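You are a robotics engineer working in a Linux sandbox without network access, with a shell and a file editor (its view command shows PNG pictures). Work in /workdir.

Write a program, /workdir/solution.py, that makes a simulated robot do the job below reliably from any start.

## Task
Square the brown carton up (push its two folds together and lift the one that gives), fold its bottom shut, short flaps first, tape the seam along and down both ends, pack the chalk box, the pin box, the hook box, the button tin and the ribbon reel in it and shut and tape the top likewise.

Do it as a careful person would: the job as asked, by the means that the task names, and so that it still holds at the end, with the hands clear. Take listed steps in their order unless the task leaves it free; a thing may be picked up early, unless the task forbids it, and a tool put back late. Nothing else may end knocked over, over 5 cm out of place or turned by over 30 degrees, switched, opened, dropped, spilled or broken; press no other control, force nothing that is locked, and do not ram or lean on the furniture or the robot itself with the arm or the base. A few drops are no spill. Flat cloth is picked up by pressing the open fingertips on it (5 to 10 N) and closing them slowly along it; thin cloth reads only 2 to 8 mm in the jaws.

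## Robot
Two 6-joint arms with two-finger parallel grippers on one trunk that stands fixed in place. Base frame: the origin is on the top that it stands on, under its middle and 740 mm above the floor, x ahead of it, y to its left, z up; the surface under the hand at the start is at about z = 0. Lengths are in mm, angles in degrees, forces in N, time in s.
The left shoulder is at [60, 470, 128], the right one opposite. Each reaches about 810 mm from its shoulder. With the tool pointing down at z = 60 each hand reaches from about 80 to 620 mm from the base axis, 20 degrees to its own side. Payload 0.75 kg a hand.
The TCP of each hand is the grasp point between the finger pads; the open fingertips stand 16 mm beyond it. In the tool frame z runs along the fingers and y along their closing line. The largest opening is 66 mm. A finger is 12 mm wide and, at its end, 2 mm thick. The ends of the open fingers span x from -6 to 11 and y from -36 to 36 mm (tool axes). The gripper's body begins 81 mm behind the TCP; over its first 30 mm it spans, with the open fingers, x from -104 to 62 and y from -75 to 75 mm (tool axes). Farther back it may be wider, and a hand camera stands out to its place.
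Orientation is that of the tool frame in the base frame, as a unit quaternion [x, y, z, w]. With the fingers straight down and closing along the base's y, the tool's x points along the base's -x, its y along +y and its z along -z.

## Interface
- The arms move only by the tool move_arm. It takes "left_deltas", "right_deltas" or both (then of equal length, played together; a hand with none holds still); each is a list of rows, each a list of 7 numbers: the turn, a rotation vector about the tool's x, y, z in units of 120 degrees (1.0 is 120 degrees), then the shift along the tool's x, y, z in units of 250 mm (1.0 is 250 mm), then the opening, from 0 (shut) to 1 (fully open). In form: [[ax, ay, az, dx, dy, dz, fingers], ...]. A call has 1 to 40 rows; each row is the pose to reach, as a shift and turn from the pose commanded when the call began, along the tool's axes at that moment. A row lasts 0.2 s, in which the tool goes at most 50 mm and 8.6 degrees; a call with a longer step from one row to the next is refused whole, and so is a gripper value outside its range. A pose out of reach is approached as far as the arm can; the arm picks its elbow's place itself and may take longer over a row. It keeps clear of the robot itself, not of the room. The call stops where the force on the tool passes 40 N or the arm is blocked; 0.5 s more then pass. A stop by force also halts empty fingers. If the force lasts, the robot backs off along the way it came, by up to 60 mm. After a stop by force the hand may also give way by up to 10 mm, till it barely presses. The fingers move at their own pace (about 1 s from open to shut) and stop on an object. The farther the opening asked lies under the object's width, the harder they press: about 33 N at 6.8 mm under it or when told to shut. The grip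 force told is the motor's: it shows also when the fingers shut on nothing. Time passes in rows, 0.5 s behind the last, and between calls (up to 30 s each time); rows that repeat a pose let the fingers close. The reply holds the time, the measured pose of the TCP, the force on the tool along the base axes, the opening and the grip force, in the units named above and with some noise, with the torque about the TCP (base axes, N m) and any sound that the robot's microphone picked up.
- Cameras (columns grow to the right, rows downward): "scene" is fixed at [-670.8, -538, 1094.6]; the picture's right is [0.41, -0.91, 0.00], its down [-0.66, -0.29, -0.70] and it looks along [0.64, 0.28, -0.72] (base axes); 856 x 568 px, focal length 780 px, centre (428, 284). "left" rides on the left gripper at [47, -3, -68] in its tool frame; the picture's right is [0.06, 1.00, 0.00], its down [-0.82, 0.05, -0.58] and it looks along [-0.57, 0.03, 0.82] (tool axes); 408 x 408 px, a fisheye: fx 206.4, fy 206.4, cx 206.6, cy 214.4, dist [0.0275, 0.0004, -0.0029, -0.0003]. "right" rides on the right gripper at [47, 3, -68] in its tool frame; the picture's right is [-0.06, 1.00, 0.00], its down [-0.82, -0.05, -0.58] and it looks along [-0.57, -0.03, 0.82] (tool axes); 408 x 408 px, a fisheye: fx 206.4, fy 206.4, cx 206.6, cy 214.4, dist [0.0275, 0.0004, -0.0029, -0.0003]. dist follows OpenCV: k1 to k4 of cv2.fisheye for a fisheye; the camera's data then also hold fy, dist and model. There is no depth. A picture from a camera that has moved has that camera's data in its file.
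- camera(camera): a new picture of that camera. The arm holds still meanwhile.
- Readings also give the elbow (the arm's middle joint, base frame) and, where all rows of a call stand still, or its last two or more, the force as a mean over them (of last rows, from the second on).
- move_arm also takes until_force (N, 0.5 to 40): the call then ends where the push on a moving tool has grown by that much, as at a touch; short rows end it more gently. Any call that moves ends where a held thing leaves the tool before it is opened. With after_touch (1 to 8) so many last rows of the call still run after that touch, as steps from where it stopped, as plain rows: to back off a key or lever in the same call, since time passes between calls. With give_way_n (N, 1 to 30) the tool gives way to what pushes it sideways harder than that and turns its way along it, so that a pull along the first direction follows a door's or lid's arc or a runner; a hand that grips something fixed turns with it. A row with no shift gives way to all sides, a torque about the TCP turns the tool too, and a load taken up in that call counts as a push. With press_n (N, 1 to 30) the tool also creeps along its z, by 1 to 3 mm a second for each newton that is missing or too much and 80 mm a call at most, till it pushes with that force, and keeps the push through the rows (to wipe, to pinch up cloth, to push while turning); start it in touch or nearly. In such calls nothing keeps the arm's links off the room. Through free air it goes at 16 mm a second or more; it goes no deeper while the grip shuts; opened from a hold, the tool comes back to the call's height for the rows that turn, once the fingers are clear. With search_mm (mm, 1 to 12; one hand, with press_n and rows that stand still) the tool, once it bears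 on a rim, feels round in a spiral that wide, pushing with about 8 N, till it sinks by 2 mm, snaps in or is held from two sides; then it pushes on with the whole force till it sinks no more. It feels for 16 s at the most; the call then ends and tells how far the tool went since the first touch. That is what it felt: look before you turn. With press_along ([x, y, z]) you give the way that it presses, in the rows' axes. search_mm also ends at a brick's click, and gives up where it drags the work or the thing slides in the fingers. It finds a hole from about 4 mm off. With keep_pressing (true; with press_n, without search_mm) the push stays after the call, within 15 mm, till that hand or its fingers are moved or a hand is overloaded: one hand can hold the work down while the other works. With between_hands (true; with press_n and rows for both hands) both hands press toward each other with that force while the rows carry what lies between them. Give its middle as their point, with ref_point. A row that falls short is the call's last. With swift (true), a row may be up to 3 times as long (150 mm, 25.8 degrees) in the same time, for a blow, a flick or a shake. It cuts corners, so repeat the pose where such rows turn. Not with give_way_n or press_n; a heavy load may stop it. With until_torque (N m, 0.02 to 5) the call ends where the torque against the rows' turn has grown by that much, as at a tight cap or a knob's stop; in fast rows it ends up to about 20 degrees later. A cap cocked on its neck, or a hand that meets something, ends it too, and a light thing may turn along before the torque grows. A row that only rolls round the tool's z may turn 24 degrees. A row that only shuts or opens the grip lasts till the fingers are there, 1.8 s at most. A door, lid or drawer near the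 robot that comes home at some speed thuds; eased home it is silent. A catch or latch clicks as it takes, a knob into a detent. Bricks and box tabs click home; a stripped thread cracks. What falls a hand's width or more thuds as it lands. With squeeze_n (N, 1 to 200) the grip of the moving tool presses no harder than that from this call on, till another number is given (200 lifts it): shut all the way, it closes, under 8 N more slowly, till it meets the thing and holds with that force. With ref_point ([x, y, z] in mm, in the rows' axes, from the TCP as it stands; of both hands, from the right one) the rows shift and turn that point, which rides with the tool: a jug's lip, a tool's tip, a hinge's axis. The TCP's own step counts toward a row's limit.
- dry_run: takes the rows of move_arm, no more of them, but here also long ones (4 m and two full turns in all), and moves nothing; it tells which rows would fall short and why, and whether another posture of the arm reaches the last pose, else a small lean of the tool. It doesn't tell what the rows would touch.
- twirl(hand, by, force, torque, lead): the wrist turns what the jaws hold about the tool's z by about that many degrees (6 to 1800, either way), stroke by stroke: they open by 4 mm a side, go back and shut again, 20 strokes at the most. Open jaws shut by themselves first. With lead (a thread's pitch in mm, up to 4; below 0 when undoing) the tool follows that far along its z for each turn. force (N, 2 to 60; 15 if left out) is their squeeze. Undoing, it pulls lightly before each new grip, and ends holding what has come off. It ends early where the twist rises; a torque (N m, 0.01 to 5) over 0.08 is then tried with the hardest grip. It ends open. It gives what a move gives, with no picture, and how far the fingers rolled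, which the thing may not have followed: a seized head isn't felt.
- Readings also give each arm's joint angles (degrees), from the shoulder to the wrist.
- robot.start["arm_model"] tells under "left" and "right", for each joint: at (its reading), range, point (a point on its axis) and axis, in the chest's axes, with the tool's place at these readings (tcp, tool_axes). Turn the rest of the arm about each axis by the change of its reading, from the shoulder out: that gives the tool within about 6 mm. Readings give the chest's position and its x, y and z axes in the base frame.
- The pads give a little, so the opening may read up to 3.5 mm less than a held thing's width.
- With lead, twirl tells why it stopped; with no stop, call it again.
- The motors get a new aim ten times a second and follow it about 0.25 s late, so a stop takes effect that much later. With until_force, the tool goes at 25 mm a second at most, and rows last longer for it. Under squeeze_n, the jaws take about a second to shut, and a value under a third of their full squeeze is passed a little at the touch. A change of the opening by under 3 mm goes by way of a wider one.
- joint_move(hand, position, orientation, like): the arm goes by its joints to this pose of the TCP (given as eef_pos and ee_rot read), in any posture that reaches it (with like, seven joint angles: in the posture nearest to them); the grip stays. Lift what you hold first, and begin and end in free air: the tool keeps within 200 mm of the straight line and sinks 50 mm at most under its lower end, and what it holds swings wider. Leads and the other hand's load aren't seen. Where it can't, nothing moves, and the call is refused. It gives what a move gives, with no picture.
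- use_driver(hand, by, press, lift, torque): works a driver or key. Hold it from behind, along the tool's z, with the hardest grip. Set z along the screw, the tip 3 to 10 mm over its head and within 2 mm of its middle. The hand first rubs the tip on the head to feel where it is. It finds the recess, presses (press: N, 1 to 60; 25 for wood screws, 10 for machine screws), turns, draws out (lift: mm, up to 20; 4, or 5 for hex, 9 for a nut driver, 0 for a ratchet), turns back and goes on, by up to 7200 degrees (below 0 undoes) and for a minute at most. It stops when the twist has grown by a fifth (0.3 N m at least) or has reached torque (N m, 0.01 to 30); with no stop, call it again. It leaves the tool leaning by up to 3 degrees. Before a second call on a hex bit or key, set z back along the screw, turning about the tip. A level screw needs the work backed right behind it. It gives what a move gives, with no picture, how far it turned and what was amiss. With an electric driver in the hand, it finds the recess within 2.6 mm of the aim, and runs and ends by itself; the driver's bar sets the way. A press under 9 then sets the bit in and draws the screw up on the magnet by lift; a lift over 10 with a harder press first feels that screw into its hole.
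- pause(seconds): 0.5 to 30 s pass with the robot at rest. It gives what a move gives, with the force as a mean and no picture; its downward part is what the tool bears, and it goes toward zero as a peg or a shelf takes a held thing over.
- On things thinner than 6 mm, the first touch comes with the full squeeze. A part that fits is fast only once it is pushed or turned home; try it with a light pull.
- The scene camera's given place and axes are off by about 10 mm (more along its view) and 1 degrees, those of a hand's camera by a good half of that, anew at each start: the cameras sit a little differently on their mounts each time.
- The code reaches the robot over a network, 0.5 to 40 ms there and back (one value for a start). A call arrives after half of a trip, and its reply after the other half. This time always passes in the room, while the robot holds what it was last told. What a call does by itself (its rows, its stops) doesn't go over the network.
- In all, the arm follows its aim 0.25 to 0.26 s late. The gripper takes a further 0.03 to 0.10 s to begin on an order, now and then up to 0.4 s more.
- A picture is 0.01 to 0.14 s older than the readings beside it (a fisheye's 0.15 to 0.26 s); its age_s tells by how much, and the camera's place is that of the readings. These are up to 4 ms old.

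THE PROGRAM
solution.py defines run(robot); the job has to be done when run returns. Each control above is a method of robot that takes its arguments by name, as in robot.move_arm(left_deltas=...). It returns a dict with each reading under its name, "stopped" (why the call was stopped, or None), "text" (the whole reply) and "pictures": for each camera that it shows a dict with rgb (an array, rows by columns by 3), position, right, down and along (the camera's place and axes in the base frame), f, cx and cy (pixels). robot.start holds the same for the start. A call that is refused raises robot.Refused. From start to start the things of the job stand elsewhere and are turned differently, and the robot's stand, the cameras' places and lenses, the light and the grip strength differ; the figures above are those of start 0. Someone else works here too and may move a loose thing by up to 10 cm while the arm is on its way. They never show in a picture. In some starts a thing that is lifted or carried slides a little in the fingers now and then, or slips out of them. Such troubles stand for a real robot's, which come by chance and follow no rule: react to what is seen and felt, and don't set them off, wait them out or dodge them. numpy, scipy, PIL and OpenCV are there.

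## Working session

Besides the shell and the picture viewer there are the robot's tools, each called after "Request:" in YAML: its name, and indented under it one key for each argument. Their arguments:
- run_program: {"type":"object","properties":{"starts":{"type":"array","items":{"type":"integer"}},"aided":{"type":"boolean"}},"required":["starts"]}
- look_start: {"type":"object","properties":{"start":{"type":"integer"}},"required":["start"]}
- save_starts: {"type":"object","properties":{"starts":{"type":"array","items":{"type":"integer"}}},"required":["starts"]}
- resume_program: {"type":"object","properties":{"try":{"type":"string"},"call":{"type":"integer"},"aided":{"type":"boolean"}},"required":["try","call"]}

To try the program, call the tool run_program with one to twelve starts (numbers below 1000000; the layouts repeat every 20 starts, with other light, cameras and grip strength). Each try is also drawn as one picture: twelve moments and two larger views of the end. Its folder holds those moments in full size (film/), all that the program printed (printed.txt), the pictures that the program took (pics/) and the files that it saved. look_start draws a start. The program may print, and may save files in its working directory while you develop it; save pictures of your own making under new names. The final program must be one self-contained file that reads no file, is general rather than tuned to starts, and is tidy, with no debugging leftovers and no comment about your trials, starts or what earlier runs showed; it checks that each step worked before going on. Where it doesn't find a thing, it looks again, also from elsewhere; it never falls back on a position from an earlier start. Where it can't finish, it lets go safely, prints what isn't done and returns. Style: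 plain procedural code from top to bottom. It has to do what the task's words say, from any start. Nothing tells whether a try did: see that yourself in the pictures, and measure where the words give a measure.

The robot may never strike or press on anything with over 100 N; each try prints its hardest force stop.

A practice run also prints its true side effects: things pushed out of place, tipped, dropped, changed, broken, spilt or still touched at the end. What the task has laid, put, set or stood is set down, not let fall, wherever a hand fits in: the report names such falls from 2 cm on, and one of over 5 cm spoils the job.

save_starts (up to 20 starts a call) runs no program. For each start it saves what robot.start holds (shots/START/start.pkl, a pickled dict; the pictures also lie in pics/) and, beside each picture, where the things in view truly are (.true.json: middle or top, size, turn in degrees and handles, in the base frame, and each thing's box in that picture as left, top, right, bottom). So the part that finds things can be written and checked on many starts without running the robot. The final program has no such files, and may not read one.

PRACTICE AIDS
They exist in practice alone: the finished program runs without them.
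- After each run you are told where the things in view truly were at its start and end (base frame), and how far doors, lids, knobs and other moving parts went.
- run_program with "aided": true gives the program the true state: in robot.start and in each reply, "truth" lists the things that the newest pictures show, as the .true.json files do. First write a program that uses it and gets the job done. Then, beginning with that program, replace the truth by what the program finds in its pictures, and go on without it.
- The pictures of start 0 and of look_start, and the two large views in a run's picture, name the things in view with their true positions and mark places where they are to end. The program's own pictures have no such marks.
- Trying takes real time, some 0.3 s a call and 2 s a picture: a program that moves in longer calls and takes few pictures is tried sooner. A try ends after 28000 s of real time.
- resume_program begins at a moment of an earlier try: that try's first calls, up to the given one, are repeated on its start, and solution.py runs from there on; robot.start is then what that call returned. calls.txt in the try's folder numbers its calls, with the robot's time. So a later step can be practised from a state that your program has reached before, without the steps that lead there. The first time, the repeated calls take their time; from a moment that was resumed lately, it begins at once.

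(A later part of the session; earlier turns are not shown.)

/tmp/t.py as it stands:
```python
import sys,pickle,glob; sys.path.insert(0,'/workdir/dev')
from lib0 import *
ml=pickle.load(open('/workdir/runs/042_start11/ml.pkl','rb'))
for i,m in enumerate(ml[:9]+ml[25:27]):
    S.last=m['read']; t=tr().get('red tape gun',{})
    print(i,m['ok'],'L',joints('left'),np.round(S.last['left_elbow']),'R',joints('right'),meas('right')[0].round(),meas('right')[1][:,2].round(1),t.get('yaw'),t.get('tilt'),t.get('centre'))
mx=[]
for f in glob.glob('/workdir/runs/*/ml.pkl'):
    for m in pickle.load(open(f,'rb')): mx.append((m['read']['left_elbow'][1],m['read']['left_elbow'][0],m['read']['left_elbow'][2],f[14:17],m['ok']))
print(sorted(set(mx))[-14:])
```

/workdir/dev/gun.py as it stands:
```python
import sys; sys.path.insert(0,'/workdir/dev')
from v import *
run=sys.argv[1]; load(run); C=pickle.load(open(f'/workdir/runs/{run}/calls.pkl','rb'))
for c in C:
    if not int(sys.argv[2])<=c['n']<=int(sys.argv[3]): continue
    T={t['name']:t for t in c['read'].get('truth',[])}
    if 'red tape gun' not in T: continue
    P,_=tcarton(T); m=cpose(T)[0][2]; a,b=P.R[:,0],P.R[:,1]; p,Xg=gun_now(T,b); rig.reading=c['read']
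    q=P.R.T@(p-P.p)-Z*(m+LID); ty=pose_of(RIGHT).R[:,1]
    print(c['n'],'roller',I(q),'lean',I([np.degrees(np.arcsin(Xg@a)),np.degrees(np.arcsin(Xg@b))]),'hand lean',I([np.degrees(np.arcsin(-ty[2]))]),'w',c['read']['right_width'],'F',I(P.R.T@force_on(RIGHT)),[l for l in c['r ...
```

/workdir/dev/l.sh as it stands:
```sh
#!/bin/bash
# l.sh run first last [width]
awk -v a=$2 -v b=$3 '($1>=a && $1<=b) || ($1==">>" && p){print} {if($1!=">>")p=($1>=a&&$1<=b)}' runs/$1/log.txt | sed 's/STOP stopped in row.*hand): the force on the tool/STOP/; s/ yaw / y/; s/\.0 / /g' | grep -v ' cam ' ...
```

```bash
cd /workdir && dev/l.sh 061_start7 150 270 190; cat dev/t.py
```

```text
>>   151 see carton err 2,-1,2 m0.75 pics 2 val 6,-34,-34,1,-1 true -6 -36 -34 -0 0
152 fold_short_flaps t277 l 339,33,295 e -2,6,3 F -2,4,-2 w0 | r 63,-55,296 e 0,-4,4 F -1,-2,-1 w0 | c 200,-11,122 y13 v 0,0,-100 bB=-34 fB=-36 lW=84  
153 fold_short_flaps t278 l 344,27,228 e -2,-2,-3 F 2,-4,2 w0 | r 60,-52,231 e 2,0,0 F 1,4,2 w0 | c 200,-11,122 y13 v 0,0,-100 bB=-34 fB=-36 lW=84  
154 fold_short_flaps t279 l 347,29,228 e 1,1,-2 F 2,-4,1 w0 | r 58,-52,230 e 0,1,-1 F 2,3,1 w0 | c 200,-11,122 y13 v 0,0,-100 bB=-34 fB=-36 lW=84  
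155 fold_short_flaps t280 l 338,26,227 e 3,1,-2 F 3,-4,1 w0 | r 66,-53,231 e -3,-3,3 F -1,-1,-2 w0 | c 200,-11,122 y13 v 0,0,-100 bB=-34 fB=-36 lW=84  
156 fold_short_flaps t281 l 330,25,228 e 8,3,0 F 4,-3,1 w0 | r 75,-48,231 e -7,-3,6 F -2,-4,2 w0 | c 201,-10,122 y13 v 0,0,-100 bB=-34 fB=-36 lB=4 lW=85 rB=6  
157 fold_short_flaps t282 l 322,25,227 e 11,5,4 F 4,-3,4 w0 | r 83,-45,229 e -8,-2,10 F -1,-4,7 w0 | c 201,-9,121 y13 v 0,0,-100 bB=-34 fB=-36 lB=10 lW=85 rB=13  
158 fold_short_flaps t283 l 315,24,226 e 14,8,8 F 4,-2,6 w0 | r 91,-42,224 e -10,-1,12 F -2,-3,5 w0 | c 201,-9,121 y13 v 0,0,-100 bB=-34 fB=-36 lB=16 lW=86 rB=21  
159 fold_short_flaps t284 l 302,19,221 e 11,8,10 F 3,0,7 w0 | r 103,-41,218 e -7,-1,12 F -1,-3,6 w0 | c 200,-10,121 y13 v 0,0,-100 bB=-34 fB=-36 lB=26 lW=86 rB=31  
160 fold_short_flaps t284 l 292,14,216 e 7,5,12 F 1,0,5 w0 | r 111,-38,208 e -5,1,7 F 0,2,4 w0 | c 199,-12,121 y13 v 0,0,-100 bB=-34 fB=-36 lB=33 lW=88 rB=41  
161 fold_short_flaps t285 l 287,12,208 e 7,4,11 F 2,-1,5 w0 | r 110,-38,206 e -11,2,7 F -2,0,7 w0 | c 199,-11,121 y13 v 0,0,-100 bB=-34 fB=-36 lB=38 lW=88 rB=40  
162 fold_short_flaps t286 l 290,15,205 e 12,6,13 F 4,-1,6 w0 | r 111,-36,204 e -16,3,9 F -3,1,7 w0 | c 199,-10,121 y13 v 0,0,-100 bB=-34 fB=-36 lB=37 lW=89 rB=46  
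163 fold_short_flaps t287 l 291,16,203 e 20,8,17 F 7,-2,8 w0 | r 116,-36,197 e -21,3,7 F -6,2,5 w0 | c 199,-10,121 y13 v 0,0,-100 bB=-34 fB=-36 lB=39 lW=89 rB=65  
164 fold_short_flaps t288 l 285,16,198 e 23,11,17 F 7,0,6 w0 | r 128,-36,192 e -17,3,5 F -3,3,4 w0 | c 198,-10,121 y14 v 0,0,-100 bB=-34 fB=-36 lB=57 lW=89 rB=80  
165 fold_short_flaps t288 l 280,13,193 e 21,10,16 F 4,2,6 w0 | r 136,-36,188 e -11,3,4 F -2,2,4 w0 | c 195,-11,121 y15 v 0,0,-100 bB=-34 fB=-36 lB=68 lW=91 rB=87  
166 fold_short_flaps t289 l 276,12,187 e 20,9,15 F 4,3,5 w0 | r 137,-36,183 e -8,2,4 F -2,3,3 w0 | c 192,-12,121 y15 v 0,0,-100 bB=-34 fB=-36 lB=82 lW=92 rB=92  
167 fold_short_flaps t290 l 272,11,181 e 17,8,15 F 2,4,5 w0 | r 137,-35,179 e -6,1,4 F -2,2,5 w0 | c 191,-12,121 y15 v 0,0,-100 bB=-34 fB=-36 lB=93 lW=92 rB=95  
168 fold_short_flaps t291 l 271,9,180 e 17,6,22 F 4,4,11 w0 | r 138,-36,174 e -3,0,7 F 0,0,3 w0 | c 191,-14,121 y15 v 0,0,-100 bB=-34 fB=-36 lB=94 lW=92 rB=100  
169 fold_short_flaps t292 l 259,5,163 e 4,0,15 F 0,0,4 w0 | r 137,-35,169 e -2,0,12 F 1,-1,3 w0 | c 191,-13,121 y15 v 0,0,-100 bB=-34 fB=-36 lB=115 lW=92 rB=104  
170 fold_short_flaps t293 l 261,6,151 e -4,-2,12 F -1,-1,3 w0 | r 134,-35,158 e 0,0,12 F 2,0,3 w0 | c 191,-13,121 y15 v 0,0,-100 bB=-34 fB=-36 lB=128 lW=92 rB=117  
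171 fold_short_flaps t294 l 269,8,144 e -8,-4,10 F -2,-2,2 w0 | r 128,-35,147 e 0,1,11 F 1,1,4 w0 | c 193,-12,122 y15 v 0,0,-100 bB=-34 fB=-35 lB=139 lW=91 rB=130  
172 fold_short_flaps t295 l 277,11,140 e -9,-4,9 F -2,-2,4 w0 | r 125,-36,143 e 3,2,11 F 3,0,1 w0 | c 197,-11,122 y14 v 0,0,-100 bB=-34 fB=-35 lB=147 lW=89 rB=138  
173 fold_short_flaps t295 l 285,12,138 e -9,-5,10 F -3,-2,6 w0 | r 121,-38,139 e 5,2,12 F 3,2,2 w0 | c 201,-10,122 y12 v 0,0,-100 bB=-35 fB=-35 lB=152 lW=85 rB=149  
174 fold_short_flaps t308 l 285,13,138 e -9,-5,10 F -2,-3,5 w0 | r 119,-38,137 e 4,2,10 F 3,2,6 w0 | c 202,-10,121 y12 v 0,0,-100 bB=-35 fB=-35 lB=152 lW=85 rB=151  
175 fold_short_flaps t312 l 279,16,293 e 0,4,0 F -1,2,-2 w0 | r 122,-41,296 e -4,-4,3 F -1,-4,-1 w0 | c 199,-11,122 y12 v 0,0,-100 bB=-34 fB=-35 lB=98 lW=87 rB=98  
>> 152-175 fold_short_flaps t312 c 199,-11,122 y12 v 0,0,-100 bB=-34 fB=-35 lB=98 lW=87 rB=98
176 see_carton t314 l 210,117,414 e -1,5,2 F 1,-1,0 w66 | r 201,-158,401 e -1,-1,1 F 1,2,2 w66 | c 199,-10,122 y12 v 0,0,-100 bB=-34 fB=-35 lB=98 lW=87 rB=98  
>>   178 see carton err 1,-2,0 m0.81 pics 2 val 3,-34,-34,97,98 true -3 -35 -34 98 98
179 bring_to_work t319 l 172,120,283 e 0,3,1 F 1,-2,1 w56 | r 224,-144,287 e -4,-2,5 F -1,0,0 w56 | c 199,-10,122 y12 v 0,0,-100 bB=-34 fB=-35 lB=98 lW=87 rB=98  
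180 bring_to_work t320 l 174,113,265 e 0,4,8 F -1,0,1 w56 | r 222,-136,264 e -3,-2,8 F 0,0,1 w56 | c 199,-10,122 y12 v 0,0,-100 bB=-34 fB=-35 lB=98 lW=87 rB=98  
181 bring_to_work t321 l 173,108,254 e -1,0,-3 F -1,2,-1 w56 | r 225,-134,255 e 0,0,-1 F 0,-1,1 w56 | c 199,-10,122 y12 v 0,0,-100 bB=-34 fB=-35 lB=98 lW=87 rB=98  
182 bring_to_work t322 l 178,93,213 e 1,1,1 F 0,0,2 w56 | r 223,-119,210 e 1,-1,-1 F 1,0,1 w56 | c 199,-10,122 y12 v 0,0,-100 bB=-34 fB=-35 lB=98 lW=87 rB=98  
183 bring_to_work t324 l 181,83,212 e 1,2,-5 F -1,3,-3 w56 | r 220,-107,212 e 0,-2,-5 F -1,-2,-1 w56 | c 199,-10,122 y12 v 0,0,-100 bB=-34 fB=-35 lB=98 lW=87 rB=98  
184 bring_to_work t324 l 179,80,218 e 0,-1,0 F -1,2,-2 w56 | r 220,-106,216 e 0,-1,-1 F -1,-2,-1 w56 | c 199,-10,122 y12 v 0,0,-100 bB=-34 fB=-35 lB=98 lW=87 rB=98  
185 bring_to_work t327 l 180,80,218 e 0,-1,1 F -1,2,0 w2 | r 220,-106,216 e 0,0,-1 F -1,-1,0 w2 | c 199,-10,122 y12 v 0,0,-100 bB=-20 fB=-21 lB=92 lW=87 rB=92  
186 bring_to_work t328 l 176,74,218 e 1,2,0 F -1,5,1 w2 | r 225,-110,216 e 0,2,-1 F 0,-2,0 w2 | c 200,-16,122 y14 v 0,0,-100 bB=-20 fB=-20 lB=92 lW=88 rB=92  
187 bring_to_work t328 l 176,73,218 e 2,1,1 F -1,4,1 w2 | r 225,-111,216 e 1,2,-2 F 0,-1,-1 w2 | c 200,-16,122 y14 v 0,0,-100 bB=-20 fB=-20 lB=92 lW=88 rB=92  
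188 bring_to_work t329 l 176,72,218 e 2,1,1 F 0,4,1 w2 | r 226,-111,216 e 1,3,-2 F 1,1,0 w2 | c 200,-17,122 y15 v 0,0,-100 bB=-20 fB=-20 lB=92 lW=88 rB=92  
189 bring_to_work t331 r 225,-111,217 e 0,3,-2 F -1,0,-1 w40 | c 200,-18,122 y15 v 0,0,-100 bB=-26 fB=-20 lB=92 lW=88 rB=92  
190 bring_to_work t332 r 230,-134,275 e -1,3,-9 F 0,0,-2 w40 | c 200,-18,122 y15 v 0,0,-100 bB=-26 fB=-20 lB=92 lW=88 rB=92  
191 bring_to_work t333 l 175,69,217 e 1,-2,7 F 0,0,5 w2 | c 200,-21,122 y15 v 0,0,-100 bB=-26 fB=-21 lB=92 lW=88 rB=92  
>> 179-191 bring_to_work t333 c 200,-21,122 y15 v 0,0,-100 bB=-26 fB=-21 lB=92 lW=88 rB=92
192 fold_long_flaps t337 r 257,-186,288 e 1,5,-4 F 1,1,0 w56 | c 200,-21,121 y15 v 0,0,-100 bB=-26 fB=-21 lB=92 lW=88 rB=92  
193 fold_long_flaps t338 r 255,-181,182 e 1,3,5 F 0,0,1 w56 | c 200,-22,121 y15 v 0,0,-100 bB=-26 fB=-21 lB=92 lW=88 rB=92  
194 fold_long_flaps t339 r 254,-183,175 e 0,0,-2 F 1,1,1 w56 | c 200,-22,121 y15 v 0,0,-100 bB=-26 fB=-21 lB=92 lW=88 rB=92  
195 fold_long_flaps t345 r 221,-58,186 e 0,3,13 F 1,-1,13 w56 | c 200,-19,121 y15 v 0,0,-100 bB=90 fB=-21 lB=92 lW=88 rB=92  
196 fold_long_flaps t346 r 222,-57,186 e 0,4,15 F 1,0,14 w56 | c 200,-19,121 y15 v 0,0,-100 bB=90 fB=-21 lB=92 lW=88 rB=92  
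197 fold_long_flaps t348 l 175,69,214 e 1,-2,4 F 0,0,1 w40 | c 200,-20,121 y15 v 0,0,-100 bB=90 fB=-27 lB=92 lW=88 rB=92  
198 fold_long_flaps t349 l 169,90,269 e 1,-4,-7 F 0,0,-1 w40 | c 200,-19,121 y15 v 0,0,-100 bB=90 fB=-27 lB=92 lW=88 rB=92  
199 fold_long_flaps t353 l 164,151,292 e 1,-4,0 F 1,-2,2 w56 | c 200,-19,121 y15 v 0,0,-100 bB=90 fB=-27 lB=92 lW=88 rB=92  
200 fold_long_flaps t354 l 167,147,183 e 2,-2,6 F 1,0,1 w56 | c 200,-20,121 y15 v 0,0,-100 bB=90 fB=-27 lB=92 lW=88 rB=92  
201 fold_long_flaps t355 l 166,150,175 e 1,1,-2 F 0,-2,2 w56 | c 200,-20,121 y15 v 0,0,-100 bB=90 fB=-27 lB=92 lW=88 rB=92  
202 fold_long_flaps t362 l 199,18,195 e 0,-4,17 F -1,4,17 w56 | c 209,-51,119 y15 v -1,3,-100 bB=90 bT=18 fB=43 lB=92 lW=88 rB=92  
203 fold_long_flaps t367 l 199,18,195 e 0,-4,17 F -1,3,16 w56 | r 221,-58,181 e 0,3,11 F 0,-3,13 w56 | c 209,-51,119 y15 v -1,2,-100 bB=90 bT=18 fB=45 lB=92 lW=88 rB=92  
204 fold_long_flaps t370 l 183,73,251 e -2,-3,-9 F 1,-4,0 w56 | c 209,-51,119 y15 v -1,2,-100 bB=90 bT=18 fB=14 lB=92 lW=88 rB=93  
>> 192-204 fold_long_flaps t370 c 209,-51,119 y15 v -1,2,-100 bB=90 bT=18 fB=14 lB=92 lW=88 rB=93
205 see_carton t372 l 201,125,393 e -1,0,-7 F -2,3,-2 w66 | c 209,-51,119 y15 v -1,2,-100 bB=90 bT=18 fB=14 lB=92 lW=88 rB=93  
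>>   206 see carton err -1,-5,4 m0.58 pics 1 val 3,22,92,86,92 true -2 14 90 92 93
207 hold_long_flaps t378 l 104,-35,272 e -4,-1,-6 F 0,6,-2 w50 | c 209,-51,120 y15 v -1,2,-100 bB=90 bT=18 fB=14 lB=92 lW=88 rB=93  
208 hold_long_flaps t379 l 110,-47,249 e -3,-1,-2 F -2,0,2 w50 | c 209,-51,120 y15 v -1,2,-100 bB=90 bT=18 fB=18 lB=92 lW=88 rB=93  
209 hold_long_flaps t380 l 111,-47,248 e -2,-1,-3 F -1,-1,2 w50 | c 209,-51,120 y15 v -1,2,-100 bB=90 bT=18 fB=19 lB=92 lW=88 rB=93  
210 hold_long_flaps t383 l 122,-79,198 e -4,2,29 F -6,8,30 w52 | c 209,-52,119 y15 v -1,2,-100 bB=91 bT=19 fB=76 lB=94 lW=88 rB=101  
211 hold_long_flaps t385 r 263,-183,268 e -2,1,-12 F 1,0,-2 w56 | in 216,-77,160 y-178 bB=88 bT=13 fB=90 lB=93 rB=94  
>> 207-211 hold_long_flaps t385 in 216,-77,160 y-178 bB=88 bT=13 fB=90 lB=93 rB=94
212 see_carton t388 r 201,-199,390 e 0,1,-11 F 0,-1,-2 w66 | in 216,-77,160 y-178 bB=88 bT=13 fB=90 lB=93 rB=94  
>>   213 see carton err 1,-3,0 m0.66 pics 1 val 0,87,88,92,92 true 0 90 88 93 94
214 see_gun t394 r 147,-682,261 e -3,-2,-9 F 2,-2,1 w66 | in 216,-77,160 y-178 bB=88 bT=12 fB=90 lB=93 rB=94  
>>   215 see tape gun err -9,-1,0 m0.85 pics 1 val  true 
216 take_gun t399 r 41,-655,154 e 0,2,-5 F 0,1,1 w66 | c 216,-77,121 y2 v 0,1,-100 bB=88 bT=12 fB=90 lB=93 lW=90  
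217 take_gun dry every row is in reach
218 take_gun t400 r 42,-654,63 e 1,3,-6 F 0,-1,1 w58 | c 216,-77,121 y2 v 0,1,-100 bB=88 bT=12 fB=90 lB=93 lW=90  
219 take_gun t401 r 43,-656,64 e 1,2,-5 F 0,0,-3 w58 | c 216,-77,121 y2 v 0,1,-100 bB=88 bT=12 fB=90 lB=93 lW=90  
220 take_gun t402 r 41,-659,29 e -1,-1,0 F 0,0,1 w58 | c 216,-77,121 y2 v 0,1,-100 bB=88 bT=12 fB=90 lB=93 lW=90  
221 take_gun t404 r 42,-658,28 e 1,0,-1 F 0,0,0 w58 | c 216,-77,121 y2 v 0,1,-100 bB=88 bT=12 fB=90 lB=93 lW=90  
222 take_gun t406 r 42,-658,28 e 1,0,-1 F 0,2,1 w22 | c 216,-77,121 y2 v 0,1,-100 bB=88 bT=12 fB=90 lB=93 lW=90  
223 take_gun t408 r 41,-656,174 e -1,2,-5 F 0,0,-6 w22 | c 216,-77,121 y2 v 0,1,-100 bB=88 bT=12 fB=90 lB=93 lW=90  
>>   224 grip m0.76 val 0,1 roller 143,34,116 err -9,-4,0
225 tape_seam t410 r 39,-658,293 e -3,0,-6 F 0,0,-5 w22 | c 216,-77,121 y2 v 0,1,-100 bB=88 bT=12 fB=90 lB=93 lW=90  
226 tape_seam t419 r 249,-333,468 e 3,-1,-4 F 2,0,-1 w22 | c 216,-77,121 y2 v 0,1,-100 bB=88 bT=12 fB=90 lB=93 lW=90  
227 tape_seam t420 r 218,-311,491 e 3,-1,-6 F 1,0,-2 w22 | c 216,-77,121 y2 v 0,1,-100 bB=88 bT=12 fB=90 lB=93 lW=90  
228 tape_seam t424 r 360,-75,299 e -2,-1,-13 F -2,-1,-6 w22 | c 216,-76,121 y2 v 0,1,-100 bB=88 bT=12 fB=90 lB=93 lW=90  
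229 tape_seam t425 r 361,-74,306 e -1,0,-6 F -2,0,-5 w22 | c 216,-76,121 y2 v 0,1,-100 bB=88 bT=12 fB=90 lB=93 lW=90  
>>   230 grip m0.77 val 1,1 roller 142,33,115 err 0,-7,3
231 tape_seam t434 r 224,-82,367 e 6,-3,23 F 2,0,14 w22 | c 216,-76,121 y2 v 0,1,-100 bB=91 bT=12 fB=91 lB=94 lW=90  heard: rip, rip, rip, rip
232 tape_seam t435 r 223,-82,367 e 5,-3,23 F 2,0,12 w22 | c 216,-76,121 y2 v 0,1,-100 bB=91 bT=12 fB=91 lB=94 lW=90  
233 tape_seam t440 l 202,-11,199 e 2,1,0 F 1,0,2 w30 | c 216,-80,120 y2 v 0,1,-100 bB=91 bT=15 fB=91 fT=-4 lB=94 lW=90  
234 tape_seam t441 l 202,-13,198 e 1,-1,-1 F 0,0,1 w30 | c 216,-80,120 y2 v 0,1,-100 bB=91 bT=15 fB=91 fT=-4 lB=94 lW=90  
235 tape_seam t442 l 202,-19,185 e 1,-7,23 F 1,-1,18 w30 | c 216,-80,120 y2 v 0,1,-100 bB=91 bT=15 fB=91 fT=-4 lB=94 lW=90  
236 tape_seam t451 r -32,-90,295 e 5,-2,-1 F 1,-1,0 w22 | c 216,-77,121 y2 v 0,1,-100 bB=90 bT=12 fB=91 lB=94 lW=90  heard: rip, rip, rip, rip, rip
237 tape_seam t454 r -4,-86,264 e 0,1,12 F -1,0,8 w24 | c 216,-76,121 y2 v 0,1,-100 bB=90 bT=12 fB=91 lB=94 lW=90  heard: rip, rip
238 tape_seam t455 r 8,-85,270 e -1,1,7 F -1,2,7 w26 | c 216,-76,121 y2 v 0,1,-100 bB=90 bT=12 fB=91 lB=94 lW=90  
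239 tape_seam t456 r 18,-85,280 e 0,0,9 F -1,1,8 w26 | c 216,-77,121 y2 v 0,1,-100 bB=90 bT=12 fB=91 lB=94 lW=90  
240 tape_seam t458 r 30,-85,287 e 1,1,9 F -2,0,8 w26 | c 216,-77,121 y2 v 0,1,-100 bB=90 bT=12 fB=91 lB=94 lW=90  heard: rip
241 tape_seam t459 r 42,-84,296 e 1,0,11 F -2,1,10 w27 | c 216,-77,121 y2 v 0,1,-100 bB=91 bT=12 fB=91 lB=94 lW=90  
242 tape_seam t460 r 54,-84,303 e 1,0,13 F -1,1,9 w28 | c 216,-77,121 y2 v 0,1,-100 bB=91 bT=12 fB=91 lB=94 lW=90  
243 tape_seam t462 r 66,-85,308 e 2,-1,14 F -1,0,11 w28 | c 216,-77,121 y2 v 0,1,-100 bB=91 bT=12 fB=91 lB=94 lW=90  
244 tape_seam t463 r 23,-100,307 e 8,1,12 F 2,0,9 w28 | c 216,-77,121 y2 v 0,1,-100 bB=91 bT=13 fB=91 lB=94 lW=90  
245 tape_seam t465 r 14,-172,373 e -3,-2,-12 F 0,1,-6 w22 | c 216,-76,121 y2 v 0,1,-100 bB=91 bT=12 fB=91 lB=94 lW=90  heard: snap
246 tape_seam t467 l 282,28,246 e 1,0,-5 F -3,2,-1 w30 | c 216,-73,121 y2 v 0,0,-100 bB=91 bT=8 fB=91 lB=94 lW=90  
247 tape_seam t469 r 114,-301,404 e -3,0,-1 F 0,0,-3 w22 | c 216,-73,121 y2 v 0,0,-100 bB=91 bT=8 fB=91 lB=94 lW=90  
>> 224-247 tape_seam t469 c 216,-73,121 y2 v 0,0,-100 bB=91 bT=8 fB=91 lB=94 lW=90
248 put_gun t478 r 67,-665,214 e 5,0,-15 F 0,-2,-4 w22 | c 216,-73,121 y2 v 0,0,-100 bB=91 bT=8 fB=91 lB=94 lW=90  
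249 put_gun t478 r 47,-656,204 e 5,2,-15 F -1,-2,-4 w22 | c 216,-73,121 y2 v 0,0,-100 bB=91 bT=8 fB=91 lB=94 lW=90  
250 put_gun t480 r 51,-650,88 e 10,8,-11 F -1,0,-3 w22 | c 216,-73,121 y2 v 0,0,-100 bB=91 bT=8 fB=91 lB=94 lW=90  
251 put_gun t481 r 44,-655,95 e 3,2,-4 F 1,1,-6 w22 | c 216,-73,121 y2 v 0,0,-100 bB=91 bT=8 fB=91 lB=94 lW=90  
252 put_gun t484 r 42,-660,29 e 1,-3,0 F -1,0,0 w22 | c 216,-73,121 y2 v 0,0,-100 bB=91 bT=8 fB=91 lB=94 lW=90  
253 put_gun t485 r 43,-659,28 e 1,-1,-1 F -1,-2,-1 w22 | c 216,-73,121 y2 v 0,0,-100 bB=91 bT=8 fB=91 lB=94 lW=90  
254 put_gun t487 r 43,-659,28 e 1,-1,-1 F -1,0,0 w54 | c 216,-73,121 y2 v 0,0,-100 bB=91 bT=8 fB=91 lB=94 lW=90  
255 put_gun t488 r 44,-657,144 e 3,1,-5 F 0,-1,-2 w54 | c 216,-73,121 y2 v 0,0,-100 bB=91 bT=8 fB=91 lB=94 lW=90  
256 see_carton t497 l 207,123,390 e 5,-2,-11 F 1,0,-2 w66 | r 204,-166,396 e 5,-1,-4 F 0,-1,-1 w66 | c 216,-73,121 y2 v 0,0,-100 bB=91 bT=8 fB=91 lB=94 lW=90  
257 see_carton t498 l 207,123,390 e 5,-2,-10 F 0,1,-1 w66 | r 204,-166,396 e 5,-1,-4 F -1,-1,-2 w66 | c 216,-73,121 y2 v 0,0,-100 bB=91 bT=8 fB=91 lB=94 lW=90  
>>   259 see carton err 0,-3,-1 m0.71 pics 2 val 0,80,77,93,92 true 0 91 91 94 94
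260 turn_over t504 l 217,42,198 e -1,0,-1 F 0,0,2 w0 | r 218,-193,194 e 1,0,-4 F 1,2,1 w66 | c 216,-72,121 y2 v 0,0,-100 bB=91 bT=8 fB=91 lB=94 lW=90 rB=94  
261 turn_over t505 l 215,36,119 e -3,2,-4 F -2,3,0 w0 | r 217,-189,122 e 0,-3,-1 F 0,-1,1 w66 | c 216,-72,121 y2 v 0,0,-100 bB=91 bT=8 fB=91 lB=94 lW=90 rB=94  
262 turn_over t506 l 218,34,121 e -1,0,-2 F -1,1,-1 w0 | r 217,-187,120 e 0,-2,-3 F -2,-1,1 w66 | c 216,-72,121 y2 v 0,0,-100 bB=91 bT=8 fB=91 lB=94 lW=90 rB=94  
263 turn_over t508 l 230,18,124 e 11,8,0 F -5,24,8 w0 | r 223,-170,120 e 7,-8,-3 F -5,-25,10 w66 | c 224,-70,121 y2 v 0,0,-100 bB=91 bT=8 fB=91 lB=94 lW=90 rB=94  
264 turn_over t517 l 189,64,89 e 5,0,0 F -1,14,2 w0 | r 237,-114,81 e 17,-9,-7 F 2,-14,-1 w66 | c 215,-19,66 y17 v 1,-9,100 bB=90 bT=8 fB=90 lB=93 lW=90 rB=94  
265 turn_over t519 l 190,67,63 e 7,3,4 F -1,5,4 w0 | r 239,-112,60 e 19,-8,2 F 0,-5,2 w66 | c 215,-18,47 y16 v 0,0,100 bB=90 bT=8 fB=90 lB=93 lW=90 rB=93 STOP passed i 
>> n.py", line 1603, in run
def wall(): return DEV.truth.get('brown carton left wall',{}).get('now',-1)
def attempt(sleeve,height,slant,turning,force):
    u, v = sleeve.R[:, 0], sleeve.R[:, 1]
    left = tips_at(local(sleeve, -126, -12), slanted(u, 42, -v))
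    right = tips_at(local(sleeve, 283, -12, 0), slanted(u, slant, u))
    rig.opening.update(left=0, right=0)
    swing(left=shifted(left, Z * 100), right=shifted(right, Z * 100))
    move(left=shifted(left, Z * 25), right=shifted(right, Z * 25))
    settle(LEFT, RIGHT)
    touch(LEFT, -Z, 45); touch(RIGHT, -Z, 45)
    left = Pose(left.p + Z * (pose_of(LEFT).p[2] - 4 - left.p[2]), left.R)
    right = Pose(right.p + Z * (pose_of(RIGHT).p[2] + height - right.p[2]), right.R)
    move(left=left, right=right, hold=1)
    settle(RIGHT)
    idle=force_on(RIGHT)
    squeeze_folds(u, right, force-2)
    out=[f'z{pose_of(RIGHT).p[2]-right.p[2]+height:.1f} w{wall():.0f}']; path=[]
    span0=np.linalg.norm(tips_of(RIGHT)-tips_of(LEFT))
    for k in range(14):
        line=tips_of(RIGHT)-tips_of(LEFT); along=unit(line); up=np.cross(along,v); tilt=np.degrees(np.arcsin(along[2]))
        push=(force_on(RIGHT)-idle)@along
        out.append(f'{tilt:.0f}/{push:.0f}N/{np.linalg.norm(line)-span0:.0f}')
        if wall()>8 or push<10: out.append(f'OPEN {wall():.0f}'); break
        path.append(Pose(pose_of(RIGHT).p,rig.aim[RIGHT].R))
        R=slanted(u,slant+turning*tilt,u); tip=local(rig.aim[RIGHT],z=16)+up*13-along*np.clip(force-push,-4,4)*0.7
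        move(right=tips_at(tip,R),mm=7)
    say('try',height,slant,turning,force,*out)
    if path: move(right=[shifted(p,-u*3) for p in path[::-1]],mm=10)
    move(left=Pose(pose_of(LEFT).p-u*5+Z*3,left.R),right=shifted(right,u*5),mm=10,hold=2)
    move(left=shifted(left,Z*100-u*30),right=shifted(right,Z*80),hold=2)
def see_sleeve(near,angles,sure=True):
    look_from(right=viewpoint(RIGHT,local(near,60),310,0,0,-X))
    return tsleeve(seen_now(1))
def flatten(s):
    p=tips_at(local(s,120,0,13),slanted(s.R[:,0],5,s.R[:,0])); rig.opening[RIGHT]=0
    swing(right=shifted(p,Z*70)); move(right=shifted(p,Z*15)); move(right=shifted(p,-Z*8),mm=5,hold=1); wait(8); move(right=shifted(p,Z*70))
def trial():
    resume('057_start7',83)
    s,w=tsleeve(DEV.truth)
    for k,a in enumerate(((8.5,-4,0,25),(10.5,-4,0,25),(6.5,-4,0,25),(3,-4,0,25),(9.5,-12,0,25))):
        if k:
            s,w=see_sleeve(s,[2]); flatten(s); s,w=see_sleeve(s,[2]); s=bring_sleeve(s); s,w=see_sleeve(s,[2])
        say('sleeve',_I(s.p),round(yaw_of(s)),w)
        attempt(s,*a)
```

```bash
cd /workdir && export OMP_NUM_THREADS=1; python3 dev/gun.py 061_start7 224 247; grep -n "^(" runs/041_start11/printed.txt | cut -c1-200
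```

```text
225 roller -23.3 -528.3  48.9 lean  75.0  10.8 hand lean   1.1 w 21.9 F  -0.5   0.3  -5.3 []
226 roller  34.4 -286.9 113.6 lean  13.3 -10.5 hand lean  14.9 w 21.9 F   1.5   0.3  -0.9 []
227 roller  52.7 -230.7 141.5 lean  28.3  -0.3 hand lean  28.0 w 21.9 F   0.6  -0.0  -1.6 []
228 roller 144.9  -4.1 -59.8 lean  10.6  -1.5 hand lean  10.6 w 21.9 F  -2.4  -1.3  -5.6 []
229 roller 148.4   2.9 -52.7 lean  11.5   0.3 hand lean  11.1 w 21.9 F  -1.9  -0.1  -4.8 []
231 roller  29.8   3.8   9.0 lean  17.2   1.8 hand lean  15.3 w 21.9 F   1.7  -0.4  14.0 ['heard: rip, rip, rip, rip']
232 roller  27.6   4.0   8.6 lean  16.7   1.9 hand lean  14.9 w 21.9 F   1.8   0.4  12.5 []
233 roller  25.5   5.7   8.7 lean  16.1   1.3 hand lean  14.3 w 21.9 F   2.1   0.1  13.2 []
234 roller  25.5   5.7   8.7 lean  16.1   1.3 hand lean  14.3 w 21.9 F   2.0   0.7  12.7 []
235 roller  25.5   5.7   8.7 lean  16.1   1.3 hand lean  14.3 w 21.9 F   2.0   0.2  12.9 []
236 roller -97.0  -0.1   9.7 lean  63.8   0.6 hand lean  58.3 w 22.3 F   1.0  -1.2   0.5 ['heard: rip, rip, rip, rip, rip']
237 roller -51.6   5.1   8.9 lean  74.3   1.1 hand lean  63.9 w 24.0 F  -0.9   0.2   7.7 ['heard: rip, rip']
238 roller -40.6   4.5  11.1 lean  73.1   0.6 hand lean  59.0 w 25.6 F  -1.2   2.4   7.4 []
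239 roller -36.6   4.6  10.5 lean  69.4   0.6 hand lean  55.0 w 25.7 F  -1.2   1.3   8.4 []
240 roller -28.4   2.6  11.0 lean  67.0  -0.0 hand lean  51.2 w 26.4 F  -1.9   0.3   8.3 ['heard: rip']
241 roller -22.7   3.3  10.7 lean  63.8   0.0 hand lean  47.2 w 27.1 F  -2.0   0.7  10.1 []
242 roller -19.1   2.9   7.9 lean  60.0   0.1 hand lean  43.4 w 27.5 F  -1.3   1.0   8.9 []
243 roller -11.6   2.7   8.1 lean  57.5   0.1 hand lean  39.7 w 27.9 F  -0.8   0.2  10.9 []
244 roller -54.2 -11.3   8.6 lean  58.3   0.1 hand lean  40.2 w 27.9 F   1.9   0.2   9.0 []
245 roller -139.6 -121.1  23.5 lean  29.9  -9.9 hand lean  30.8 w 22.1 F   0.4   1.1  -5.5 ['heard: snap']
246 roller -140.6 -124.3  23.2 lean  29.5 -10.0 hand lean  30.8 w 22.1 F  -0.5   1.1  -5.0 []
247 roller -46.3 -249.9  54.9 lean  30.3  -7.6 hand lean  31.2 w 22.1 F   0.1  -0.2  -3.2 []
2:(140, -50, 5) [144.   0. 121.] [146.   0. 121.   6.   1.] [ 5.  5. -2.] [210. -47.] 90.7
3:(100, -50, 5) [120.  -8. 122.] [127.  -9. 122.  10.  -0.] [ 7.  4. -3.] [210. -48.] 90.7
4:(85, -50, 5) [112. -12. 122.] [126.  -7. 122.  13.   1.] [ 8.  4. -2.] [210. -48.] 90.7
6:(88, -25, 5) [109. -12. 156.] [126.  -6. 156.  14.   3.] [ 2. -2. -7.] [210. -47.] 90.7
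7:(90, 0, 5) [ 97.  -6. 183.] [102.  -4. 182.   9.   2.] [-2. -4. -5.] [210. -48.] 90.7
8:(90, 14, 5) [ 89.  -5. 195.] [ 93.  -3. 194.   8.   2.] [-3. -3. -8.] [210. -48.] 90.7
9:(75, 14, 8) [ 74.  -1. 186.] [ 78.   0. 186.   9.   1.] [ 2.  2. -4.] [210. -48.] 90.7
11:(60, 0, 10) [ 63.  -0. 179.] [ 67.   2. 180.  13.   2.] [2. 3. 3.] [210. -48.] 90.7
13:(40, -12, 10) [ 49.   0. 179.] [ 53.   3. 179.  14.   3.] [3. 2. 8.] [210. -48.] 90.7
15:(0, -12, 10) [ 10.   1. 178.] [ 14.   5. 180.  15.   4.] [2. 2. 9.] [210. -48.] 90.7
17:(-40, -15, 20) [-27.  -4. 176.] [-25.   3. 180.  25.   4.] [1. 4. 7.] [209. -43.] 90.7
19:(-80, -15, 36) [-72.  -4. 173.] [-72.   3. 179.  41.   4.] [1. 1. 3.] [209. -43.] 90.7
21:(-100, -10, 50) [-95.  -7. 173.] [-96.  -0. 181.  55.   3.] [ 1. -1.  1.] [209. -43.] 90.7
22:(-108, -2, 55) [-110.   -9.  171.] [-116.   -4.  174.   57.    2.] [ 1. -3. -4.] [209. -43.] 90.7
23:(-114, 0, 55) [-114.  -10.  171.] [-121.   -4.  173.   56.    2.] [ 2. -2. -5.] [209. -43.] 90.7
24:(-120, 0, 55) [-119.  -10.  172.] [-127.   -4.  174.   56.    2.] [ 3. -3. -5.] [209. -43.] 90.7
25:(-124, -2, 55) [-123.  -10.  169.] [-131.   -4.  171.   56.    2.] [ 3. -2. -6.] [209. -43.] 90.7
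26:(-122, -10, 55) [-125.   -9.  164.] [-133.   -3.  165.   55.    2.] [ 0.  1. -2.] [209. -43.] 90.7
27:(-112, -18, 55) [-116.   -8.  150.] [-123.   -0.  151.   56.    2.] [-2.  3. -3.] [209. -43.] 90.7
28:(-100, -26, 55) [-112.   -7.  138.] [-123.    2.  136.   54.    3.] [-5.  2. -3.] [209. -43.] 90.7
29:(-92, -36, 55) [-107.   -5.  127.] [-125.    4.  118.   50.    4.] [-6.  2. -3.] [209. -43.] 90.7
30:(-90, -50, 55) [-105.   -6.  115.] [-124.    4.  106.   50.    4.] [-6.  1. -4.] [209. -43.] 90.7
31:(-90, -50, 50) [-102.   -6.  113.] [-124.    8.  103.   45.    5.] [-5.  1. -6.] [209. -43.] 90.7
33:(-90, -50, 46) [-103.   -7.  112.] [-125.    7.  103.   41.    5.] [-4.  0. -5.] [209. -43.] 90.7
```

```bash
cd /workdir && cat dev/chk.py dev/c1.py dev/c3.py
```

```text
"""kinematic stand-in with obstacle clearances. use: import chk; g=chk.load(); chk.start(g); call steps; chk.report()"""
import sys,pickle,numpy as np,runpy
sys.path.insert(0,'/workdir/dev')
from col import handpts,box,Rot,rot,unit,ik,LO,HI,shoulder,L3
from lay import truth
from scipy.spatial import cKDTree
LEAF=[(np.array(t['centre'][:2]),t['yaw']) for t in (truth(s)['carton leaflet'] for s in range(20))]
WHICH=[7,15,6,8,0]
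def leaf(P,which=WHICH):
    P=P[(P[:,0]>250)&(P[:,1]<0)&(P[:,2]<320)]
    best=99
    if not len(P): return best
    for s in which:
        c,yaw=LEAF[s]; R=rot([0,0,1],yaw)[:2,:2]; q=(P[:,:2]-c)@R; z=P[:,2]
        d=np.stack([np.abs(q[:,0])-210,(np.abs(q[:,1])-96.5+0.364*z)*0.94,z-265],1)
        best=min(best,(np.linalg.norm(np.maximum(d,0),axis=1)+np.minimum(d.max(1),0)).min())
    return best
def seg(P,a,b):
    t=np.clip((P-a)@(b-a)/((b-a)@(b-a)),0,1); return np.linalg.norm(P-a-t[:,None]*(b-a),axis=1)
def pole(P):
    return min((seg(P,np.array([8,18,85.]),np.array([-150,18,570.]))-23).min(),np.hypot(np.maximum(r-48,0),np.maximum(P[:,2]-90,0)).min())
K=np.arange(0,6.28,0.8)
def tube(a,b,r):
    d=unit(b-a); e=unit(np.cross(d,[0.3,0.5,0.8])); f=np.cross(d,e)
    return (np.linspace(a,b,16)[:,None]+r*(np.outer(np.cos(K),e)+np.outer(np.sin(K),f))).reshape(-1,3)
def disc(c,r,z0,z1): return np.array([[c[0]+r*np.cos(k),c[1]+r*np.sin(k),z] for k in np.arange(0,6.28,0.2) for z in np.linspace(z0,z1,5)])
GUN=np.vstack([box((-60,70),(-12,12),(-12,12)),disc((131,26.5),53,-25,25),disc((236,-34),11.5,-27,27),box((70,225),(-30,0),(-29,29))])
import functools
hp=functools.cache(handpts)
class Fake:
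    class Refused(Exception): pass
    def __init__(s):
        D=np.diag([-1.,1,-1]); s.p={'left':(np.array([395.,470,225]),D),'right':(np.array([299.,-453,230]),D)}; s.g={'left':66,'right':66}
        s.force={'left':[0,0,0],'right':[0,0,0]}; s.extra={}; s.label=''; s.W={}; s.rows=0; s.calls=0; s.q={}; s.start=s.rep(); s.obst={}; s.fine=2
    def rep(s,stopped=None):
        r=dict(stopped=stopped,text='',time_s=s.rows*0.2+s.calls*0.5,pictures={c:dict(right=[1,0,0],down=[0,1,0],along=[0,0,1],position=[0,0,0]) for c in('scene','left','right')})
        for h,(p,R) in s.p.items():
            q=ik(h,p,R); q=np.zeros(6) if q is None else q
            r.update({h+'_eef_pos':list(p),h+'_ee_rot':list(Rot.from_matrix(R).as_quat()),h+'_width':s.g[h],h+'_contact_force':s.force[h],h+'_mean force':s.force[h],h+'_joint angles':list(q[:2])+[0]+list(q[2:])})
        return r
    def camera(s,camera): return s.rep()
    def pause(s,seconds): s.rows+=seconds*5; return s.rep()
    def note(s,k,v,h):
        w=s.W.setdefault(s.label,{})
        if v<w.get(k,(999,))[0]: w[k]=(v,h[0],s.calls,np.round(s.p[h][0]).astype(int).tolist())
    def check(s,moved):
        A={}
        for h,(p,R) in s.p.items():
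            H=hp(round(s.g[h]))
            if h in s.extra: H=np.vstack([H,s.extra[h]])
            H=p+H@R.T; q=ik(h,p,R); sg=-1 if h=='left' else 1
            span=np.linalg.norm(p-R[:,2]*L3-shoulder(h)); A[h]=H
            if h in moved: s.note('reach',600-span,h)
            if q is None: continue
            e=shoulder(h)+rot([0,0,1],sg*q[0])@rot([0,1,0],q[1])@[60,0,300]; A[h]=np.vstack([H,tube(e,p-R[:,2]*L3,32)])
            if h not in moved: continue
            m=np.minimum(q-LO,HI-q); s.note('q%d'%(1,2,4,5,6,7)[m.argmin()],m.min(),h); s.note('sing',q[4],h)
            if h in s.q and np.abs(q-s.q[h]).max()>60: s.note('JUMP',-np.abs(q-s.q[h]).max(),h)
            s.q[h]=q
            if h=='left': s.note('wall',104-300*np.sin(np.radians(-q[1]))*np.sin(np.radians(q[0]))-45*np.cos(np.radians(q[0])),h)
            s.note('pole',pole(A[h]),h); s.note('leaf',leaf(A[h]),h)
            b=shoulder(h); s.note('self',min(seg(H,b*[1,1,0],b).min()-70,seg(H,b,e).min()-40),h)
            for k,f in s.obst.items(): s.note(k,f(H,h),h)
        s.note('hh',cKDTree(A['left']).query(A['right'],distance_upper_bound=40)[0].min(),moved[0])
    def move_arm(s,**k):
        s.calls+=1; p0=dict(s.p); moved=[h for h in s.p if h+'_deltas' in k]; n=len(k[moved[0]+'_deltas']); assert n<=40
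        if 'until_force' in k: n=max(1,int(n*0.6))
        for i in range(n):
            s.rows+=1
            for h in moved:
                r=np.array(k[h+'_deltas'][i]); p,R=p0[h]; new=(p+R@r[3:6]*250,R@Rot.from_rotvec(np.radians(r[:3]*120)).as_matrix())
                assert np.linalg.norm(new[0]-s.p[h][0])<50 and np.degrees(Rot.from_matrix(new[1].T@s.p[h][1]).magnitude())<8.6,(s.label,h,i)
                s.p[h]=new; s.g[h]=r[6]*66
            if i%s.fine==0 or i==n-1: s.check(moved)
        return s.rep('as much as was asked' if 'until_force' in k else None)
LIM=dict(reach=12,wall=15,pole=20,leaf=15,self=15,hh=22,sing=15)
def report(f,full=False):
    for l,w in f.W.items():
        print(l,'; '.join(f"{k} {v[0]:.0f}"+(f" {v[1]}#{v[2]}{v[3]}" if full else v[1]) for k,v in w.items() if v[0]<LIM.get(k,10)))
    f.W={}
def load(*files):
    g={}; exec(compile(''.join(open('/workdir/'+f).read() for f in files),'prog','exec'),g); return g
import sys; sys.path.insert(0,'/workdir/dev')
import chk,numpy as np,inspect
from lay import truth,R2
def setup(s,DROOP=38,**over):
    g=chk.load('src/p1.py','src/p2.py','src/p3.py'); g.update(over); f=chk.Fake(); f.force={'left':[0,0,14],'right':[0,0,12]}; g['connect'](f); Pose=g['Pose']; placed=g['placed']; Z=g['Z']
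    f.dry_run=lambda **k:{'text':''}
    T=truth(s); W=type('W',(),{})()
    if 'trimmings board' in T: b=T['trimmings board']; W.board=placed(*b['centre'][:2],b['yaw'])
    else:
        yaw=T['chalk box']['yaw']; P=np.array([T[n]['centre'][:2] for n in g['ITEMS']])@R2(yaw); W.board=placed(*(R2(yaw)@((P.max(0)+P.min(0))/2)),yaw)
    W.rel={n:Pose(W.board.R.T@(np.array(T[n]['centre'][:2]+[12])-W.board.p),W.board.R.T@g['turn'](Z,T[n]['yaw'])) for n in g['ITEMS']}
    t=T['brown carton inside']; W.sleeve=placed(*(np.array(t['top'][:2])+R2(t['yaw'])@[0,40]),t['yaw']); W.angle=2
    t=T.get('red tape gun',dict(handles=[[60,-680]],yaw=0)); W.gun=placed(*t['handles'][0][:2],t['yaw'])
    Fit=g['Fit']; g['look']=lambda h:None; g['arm_errors']=lambda v:(g['rig'].error,np.ones(2000,bool))
    g['fit_board']=lambda *a:Fit(W.board,[],1)
    g['fit_item']=lambda v,n,near,reach:Fit(Pose(W.board.p+W.board.R@W.rel[n].p,W.board.R@W.rel[n].R),[],1) if reach>20 else Fit(near,[],1)
    g['fit_sleeve']=lambda v,near,r,s,angles:Fit(near,[89],1) if angles[0]>50 else Fit(W.sleeve,[2],1)
    g['fit_carton']=lambda v,near,r,s,m,fl,*a:Fit(near,np.r_[0,fl],1); g['fit_gun']=lambda *a:Fit(W.gun,[],1)
    def wrap(name,after=None,before=None):
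        fn=g[name]
        def w(*a,**k):
            old=f.label; f.label=name+(':'+a[0] if name in('pick','place') else '')+('^' if getattr(W,'top',0) and 'p' != name[0] else '')
            if before: before(*a)
            r=fn(*a,**k); f.label=old
            if after: after(*a)
            return r
        g[name]=w
    def dragged(hand,spot,side,way,*_):
        if hand=='left': W.board=way[-1]; W.slides=getattr(W,'slides',0)+1
        elif spot[2]>30: W.gun=way[-1]
        else: W.sleeve=way[-1]
    wrap('slide',dragged); wrap('drag',lambda w,f_:setattr(W,'sleeve',g['SQUARING']) if len(w)==2 else 0); wrap('pick',lambda n,*a:W.rel.pop(n))
    k=np.radians(DROOP); ah=np.array([np.cos(k),0,np.sin(k)]); Rg=np.column_stack([ah,[0,-1,0],np.cross(ah,[0,-1,0])])
    g['fit_grip']=lambda *a:Fit(Pose(Rg@[-50,0,-29],Rg),[],1)
    wrap('take_gun',lambda:f.extra.update(right=(chk.GUN-[50,0,0])@Rg.T)); wrap('put_gun',lambda *a:f.extra.clear())
    wrap('turn_over',lambda *a:setattr(W,'top',1))
    def sq(u,st,force):
        g['move'](right=g['shifted'](g['rig'].aim['right'],-u*32)); return True
    g['lift_fold']=lambda f:g['nudge']('right',Z*40) or True
    g['press_down']=lambda h,f:g['nudge'](h,-Z*5)
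    g['squeeze_folds']=sq
    for n in 'calibrate see_goods see_sleeve see_carton see_gun open_sleeve overbend push_past_pole stand_on_top fold_short_flaps spread_long_flaps bring_to_work fold_long_flaps hold_long_flaps tape_seam clear_carton place'.split(): wrap(n)
    return g,f,W
if __name__=='__main__':
    g,f,W=setup(*map(int,sys.argv[1:]))
    try: g['run'](f)
    finally: chk.report(f,True); print(f.calls,f.rep()['time_s'],W.slides)
"""checker over all layouts up to a step; prints the worst per step"""
import sys; sys.path.insert(0,'/workdir/dev')
import c1,chk
from multiprocessing import Pool
class Done(Exception): pass
def job(s):
    g,f,W=c1.setup(s); chk.WHICH[:]=[s]
    def stop(*a,**k): raise Done
    if len(sys.argv)>1 and sys.argv[1]!='-': g[sys.argv[1]]=stop
    try: g['run'](f)
    except Done: pass
    except Exception as e: print(s,repr(e),f.label)
    return s,f.W
A={}
for s,W in Pool(2).map(job,[int(x) for x in sys.argv[2:]] or range(20)):
    for l,w in W.items():
        for k,v in w.items():
            if v[0]<chk.LIM.get(k,10)-3: A.setdefault((l,k),[]).append((round(v[0]),s,v[1],v[2],v[3]))
for (l,k),v in A.items():
    v.sort(); print(l,k,len(v),*[f'{a} L{s}{h}#{n}{p}' for a,s,h,n,p in v[:3 if v[0][0]!=v[-1][0] else 1]])
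```

```bash
cd /workdir && for r in 056 057 061; do for d in runs/${r}_*; do echo $d $(stat -c %y $d/log.txt 2>/dev/null | cut -c12-19) first: $(ls -tr $d/pics | head -1 | xargs -I{} stat -c %y $d/pics/{} | cut -c12-19) rig: $(stat -c %y $d/rig.pkl 2>/dev/null| cut -c12-19) birth: $(stat -c %w $d | cut -c12-19) $(tail -1 $d/calls.txt | cut -c1-60); done; done; ls runs/061_start7; nproc; ps aux --sort=-%cpu | head -5
```

```text
runs/056_start0 03:53:31 first: 00:00:00 rig: 04:07:40 birth: 03:51:45 44 55.8 s move_arm
runs/056_start23 03:53:09 first: 00:00:00 rig: 04:07:52 birth: 03:51:16 44 55.9 s move_arm
runs/056_start32 03:53:13 first: 00:00:00 rig: 04:08:02 birth: 03:51:16 44 57.3 s move_arm
runs/056_start38 03:53:12 first: 00:00:00 rig: 04:08:10 birth: 03:51:16 44 56.9 s move_arm
runs/056_start45 03:53:12 first: 00:00:00 rig: 04:08:19 birth: 03:51:17 44 57.2 s move_arm
runs/056_start7 03:54:03 first: 00:00:00 rig: 04:08:25 birth: 03:51:46 55 74.4 s camera
runs/057_start0 04:33:30 first: 00:00:00 rig: 04:20:56 birth: 04:18:57 291 506.2 s move_arm
runs/057_start11 04:30:46 first: 00:00:00 rig: 04:20:56 birth: 04:18:57 218 402.3 s move_arm
runs/057_start5 04:23:57 first: 00:00:00 rig: 04:20:56 birth: 04:18:56 93 149.4 s move_arm
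runs/057_start7 04:24:02 first: 00:00:00 rig: 04:20:55 birth: 04:18:57 109 156.4 s move_arm
runs/061_start11 05:39:59 first: 00:00:00 rig: 05:25:08 birth: 05:23:29 274 541.0 s move_arm
runs/061_start5 05:48:13 first: 00:00:00 rig: 05:25:09 birth: 05:23:29 426 796.4 s camera
runs/061_start7 05:39:04 first: 00:00:00 rig: 05:25:09 birth: 05:23:29 265 518.6 s move_arm
calls.pkl
calls.txt
film
film.png
fits.pkl
log.txt
pics
pics.pkl
printed.txt
rig.pkl
solution.py
2
USER       PID %CPU %MEM    VSZ   RSS TTY      STAT START   TIME COMMAND
agent     8910 25.0  0.1   7112  4228 ?        R    05:53   0:00 ps aux --sort=-%cpu
agent     8672  2.9  0.0   5808  3144 ?        S    05:53   0:00 bash /dev/fd/3
root      7736  0.7  0.0      0     0 ?        I    04:47   0:30 [kdamond.0]
```

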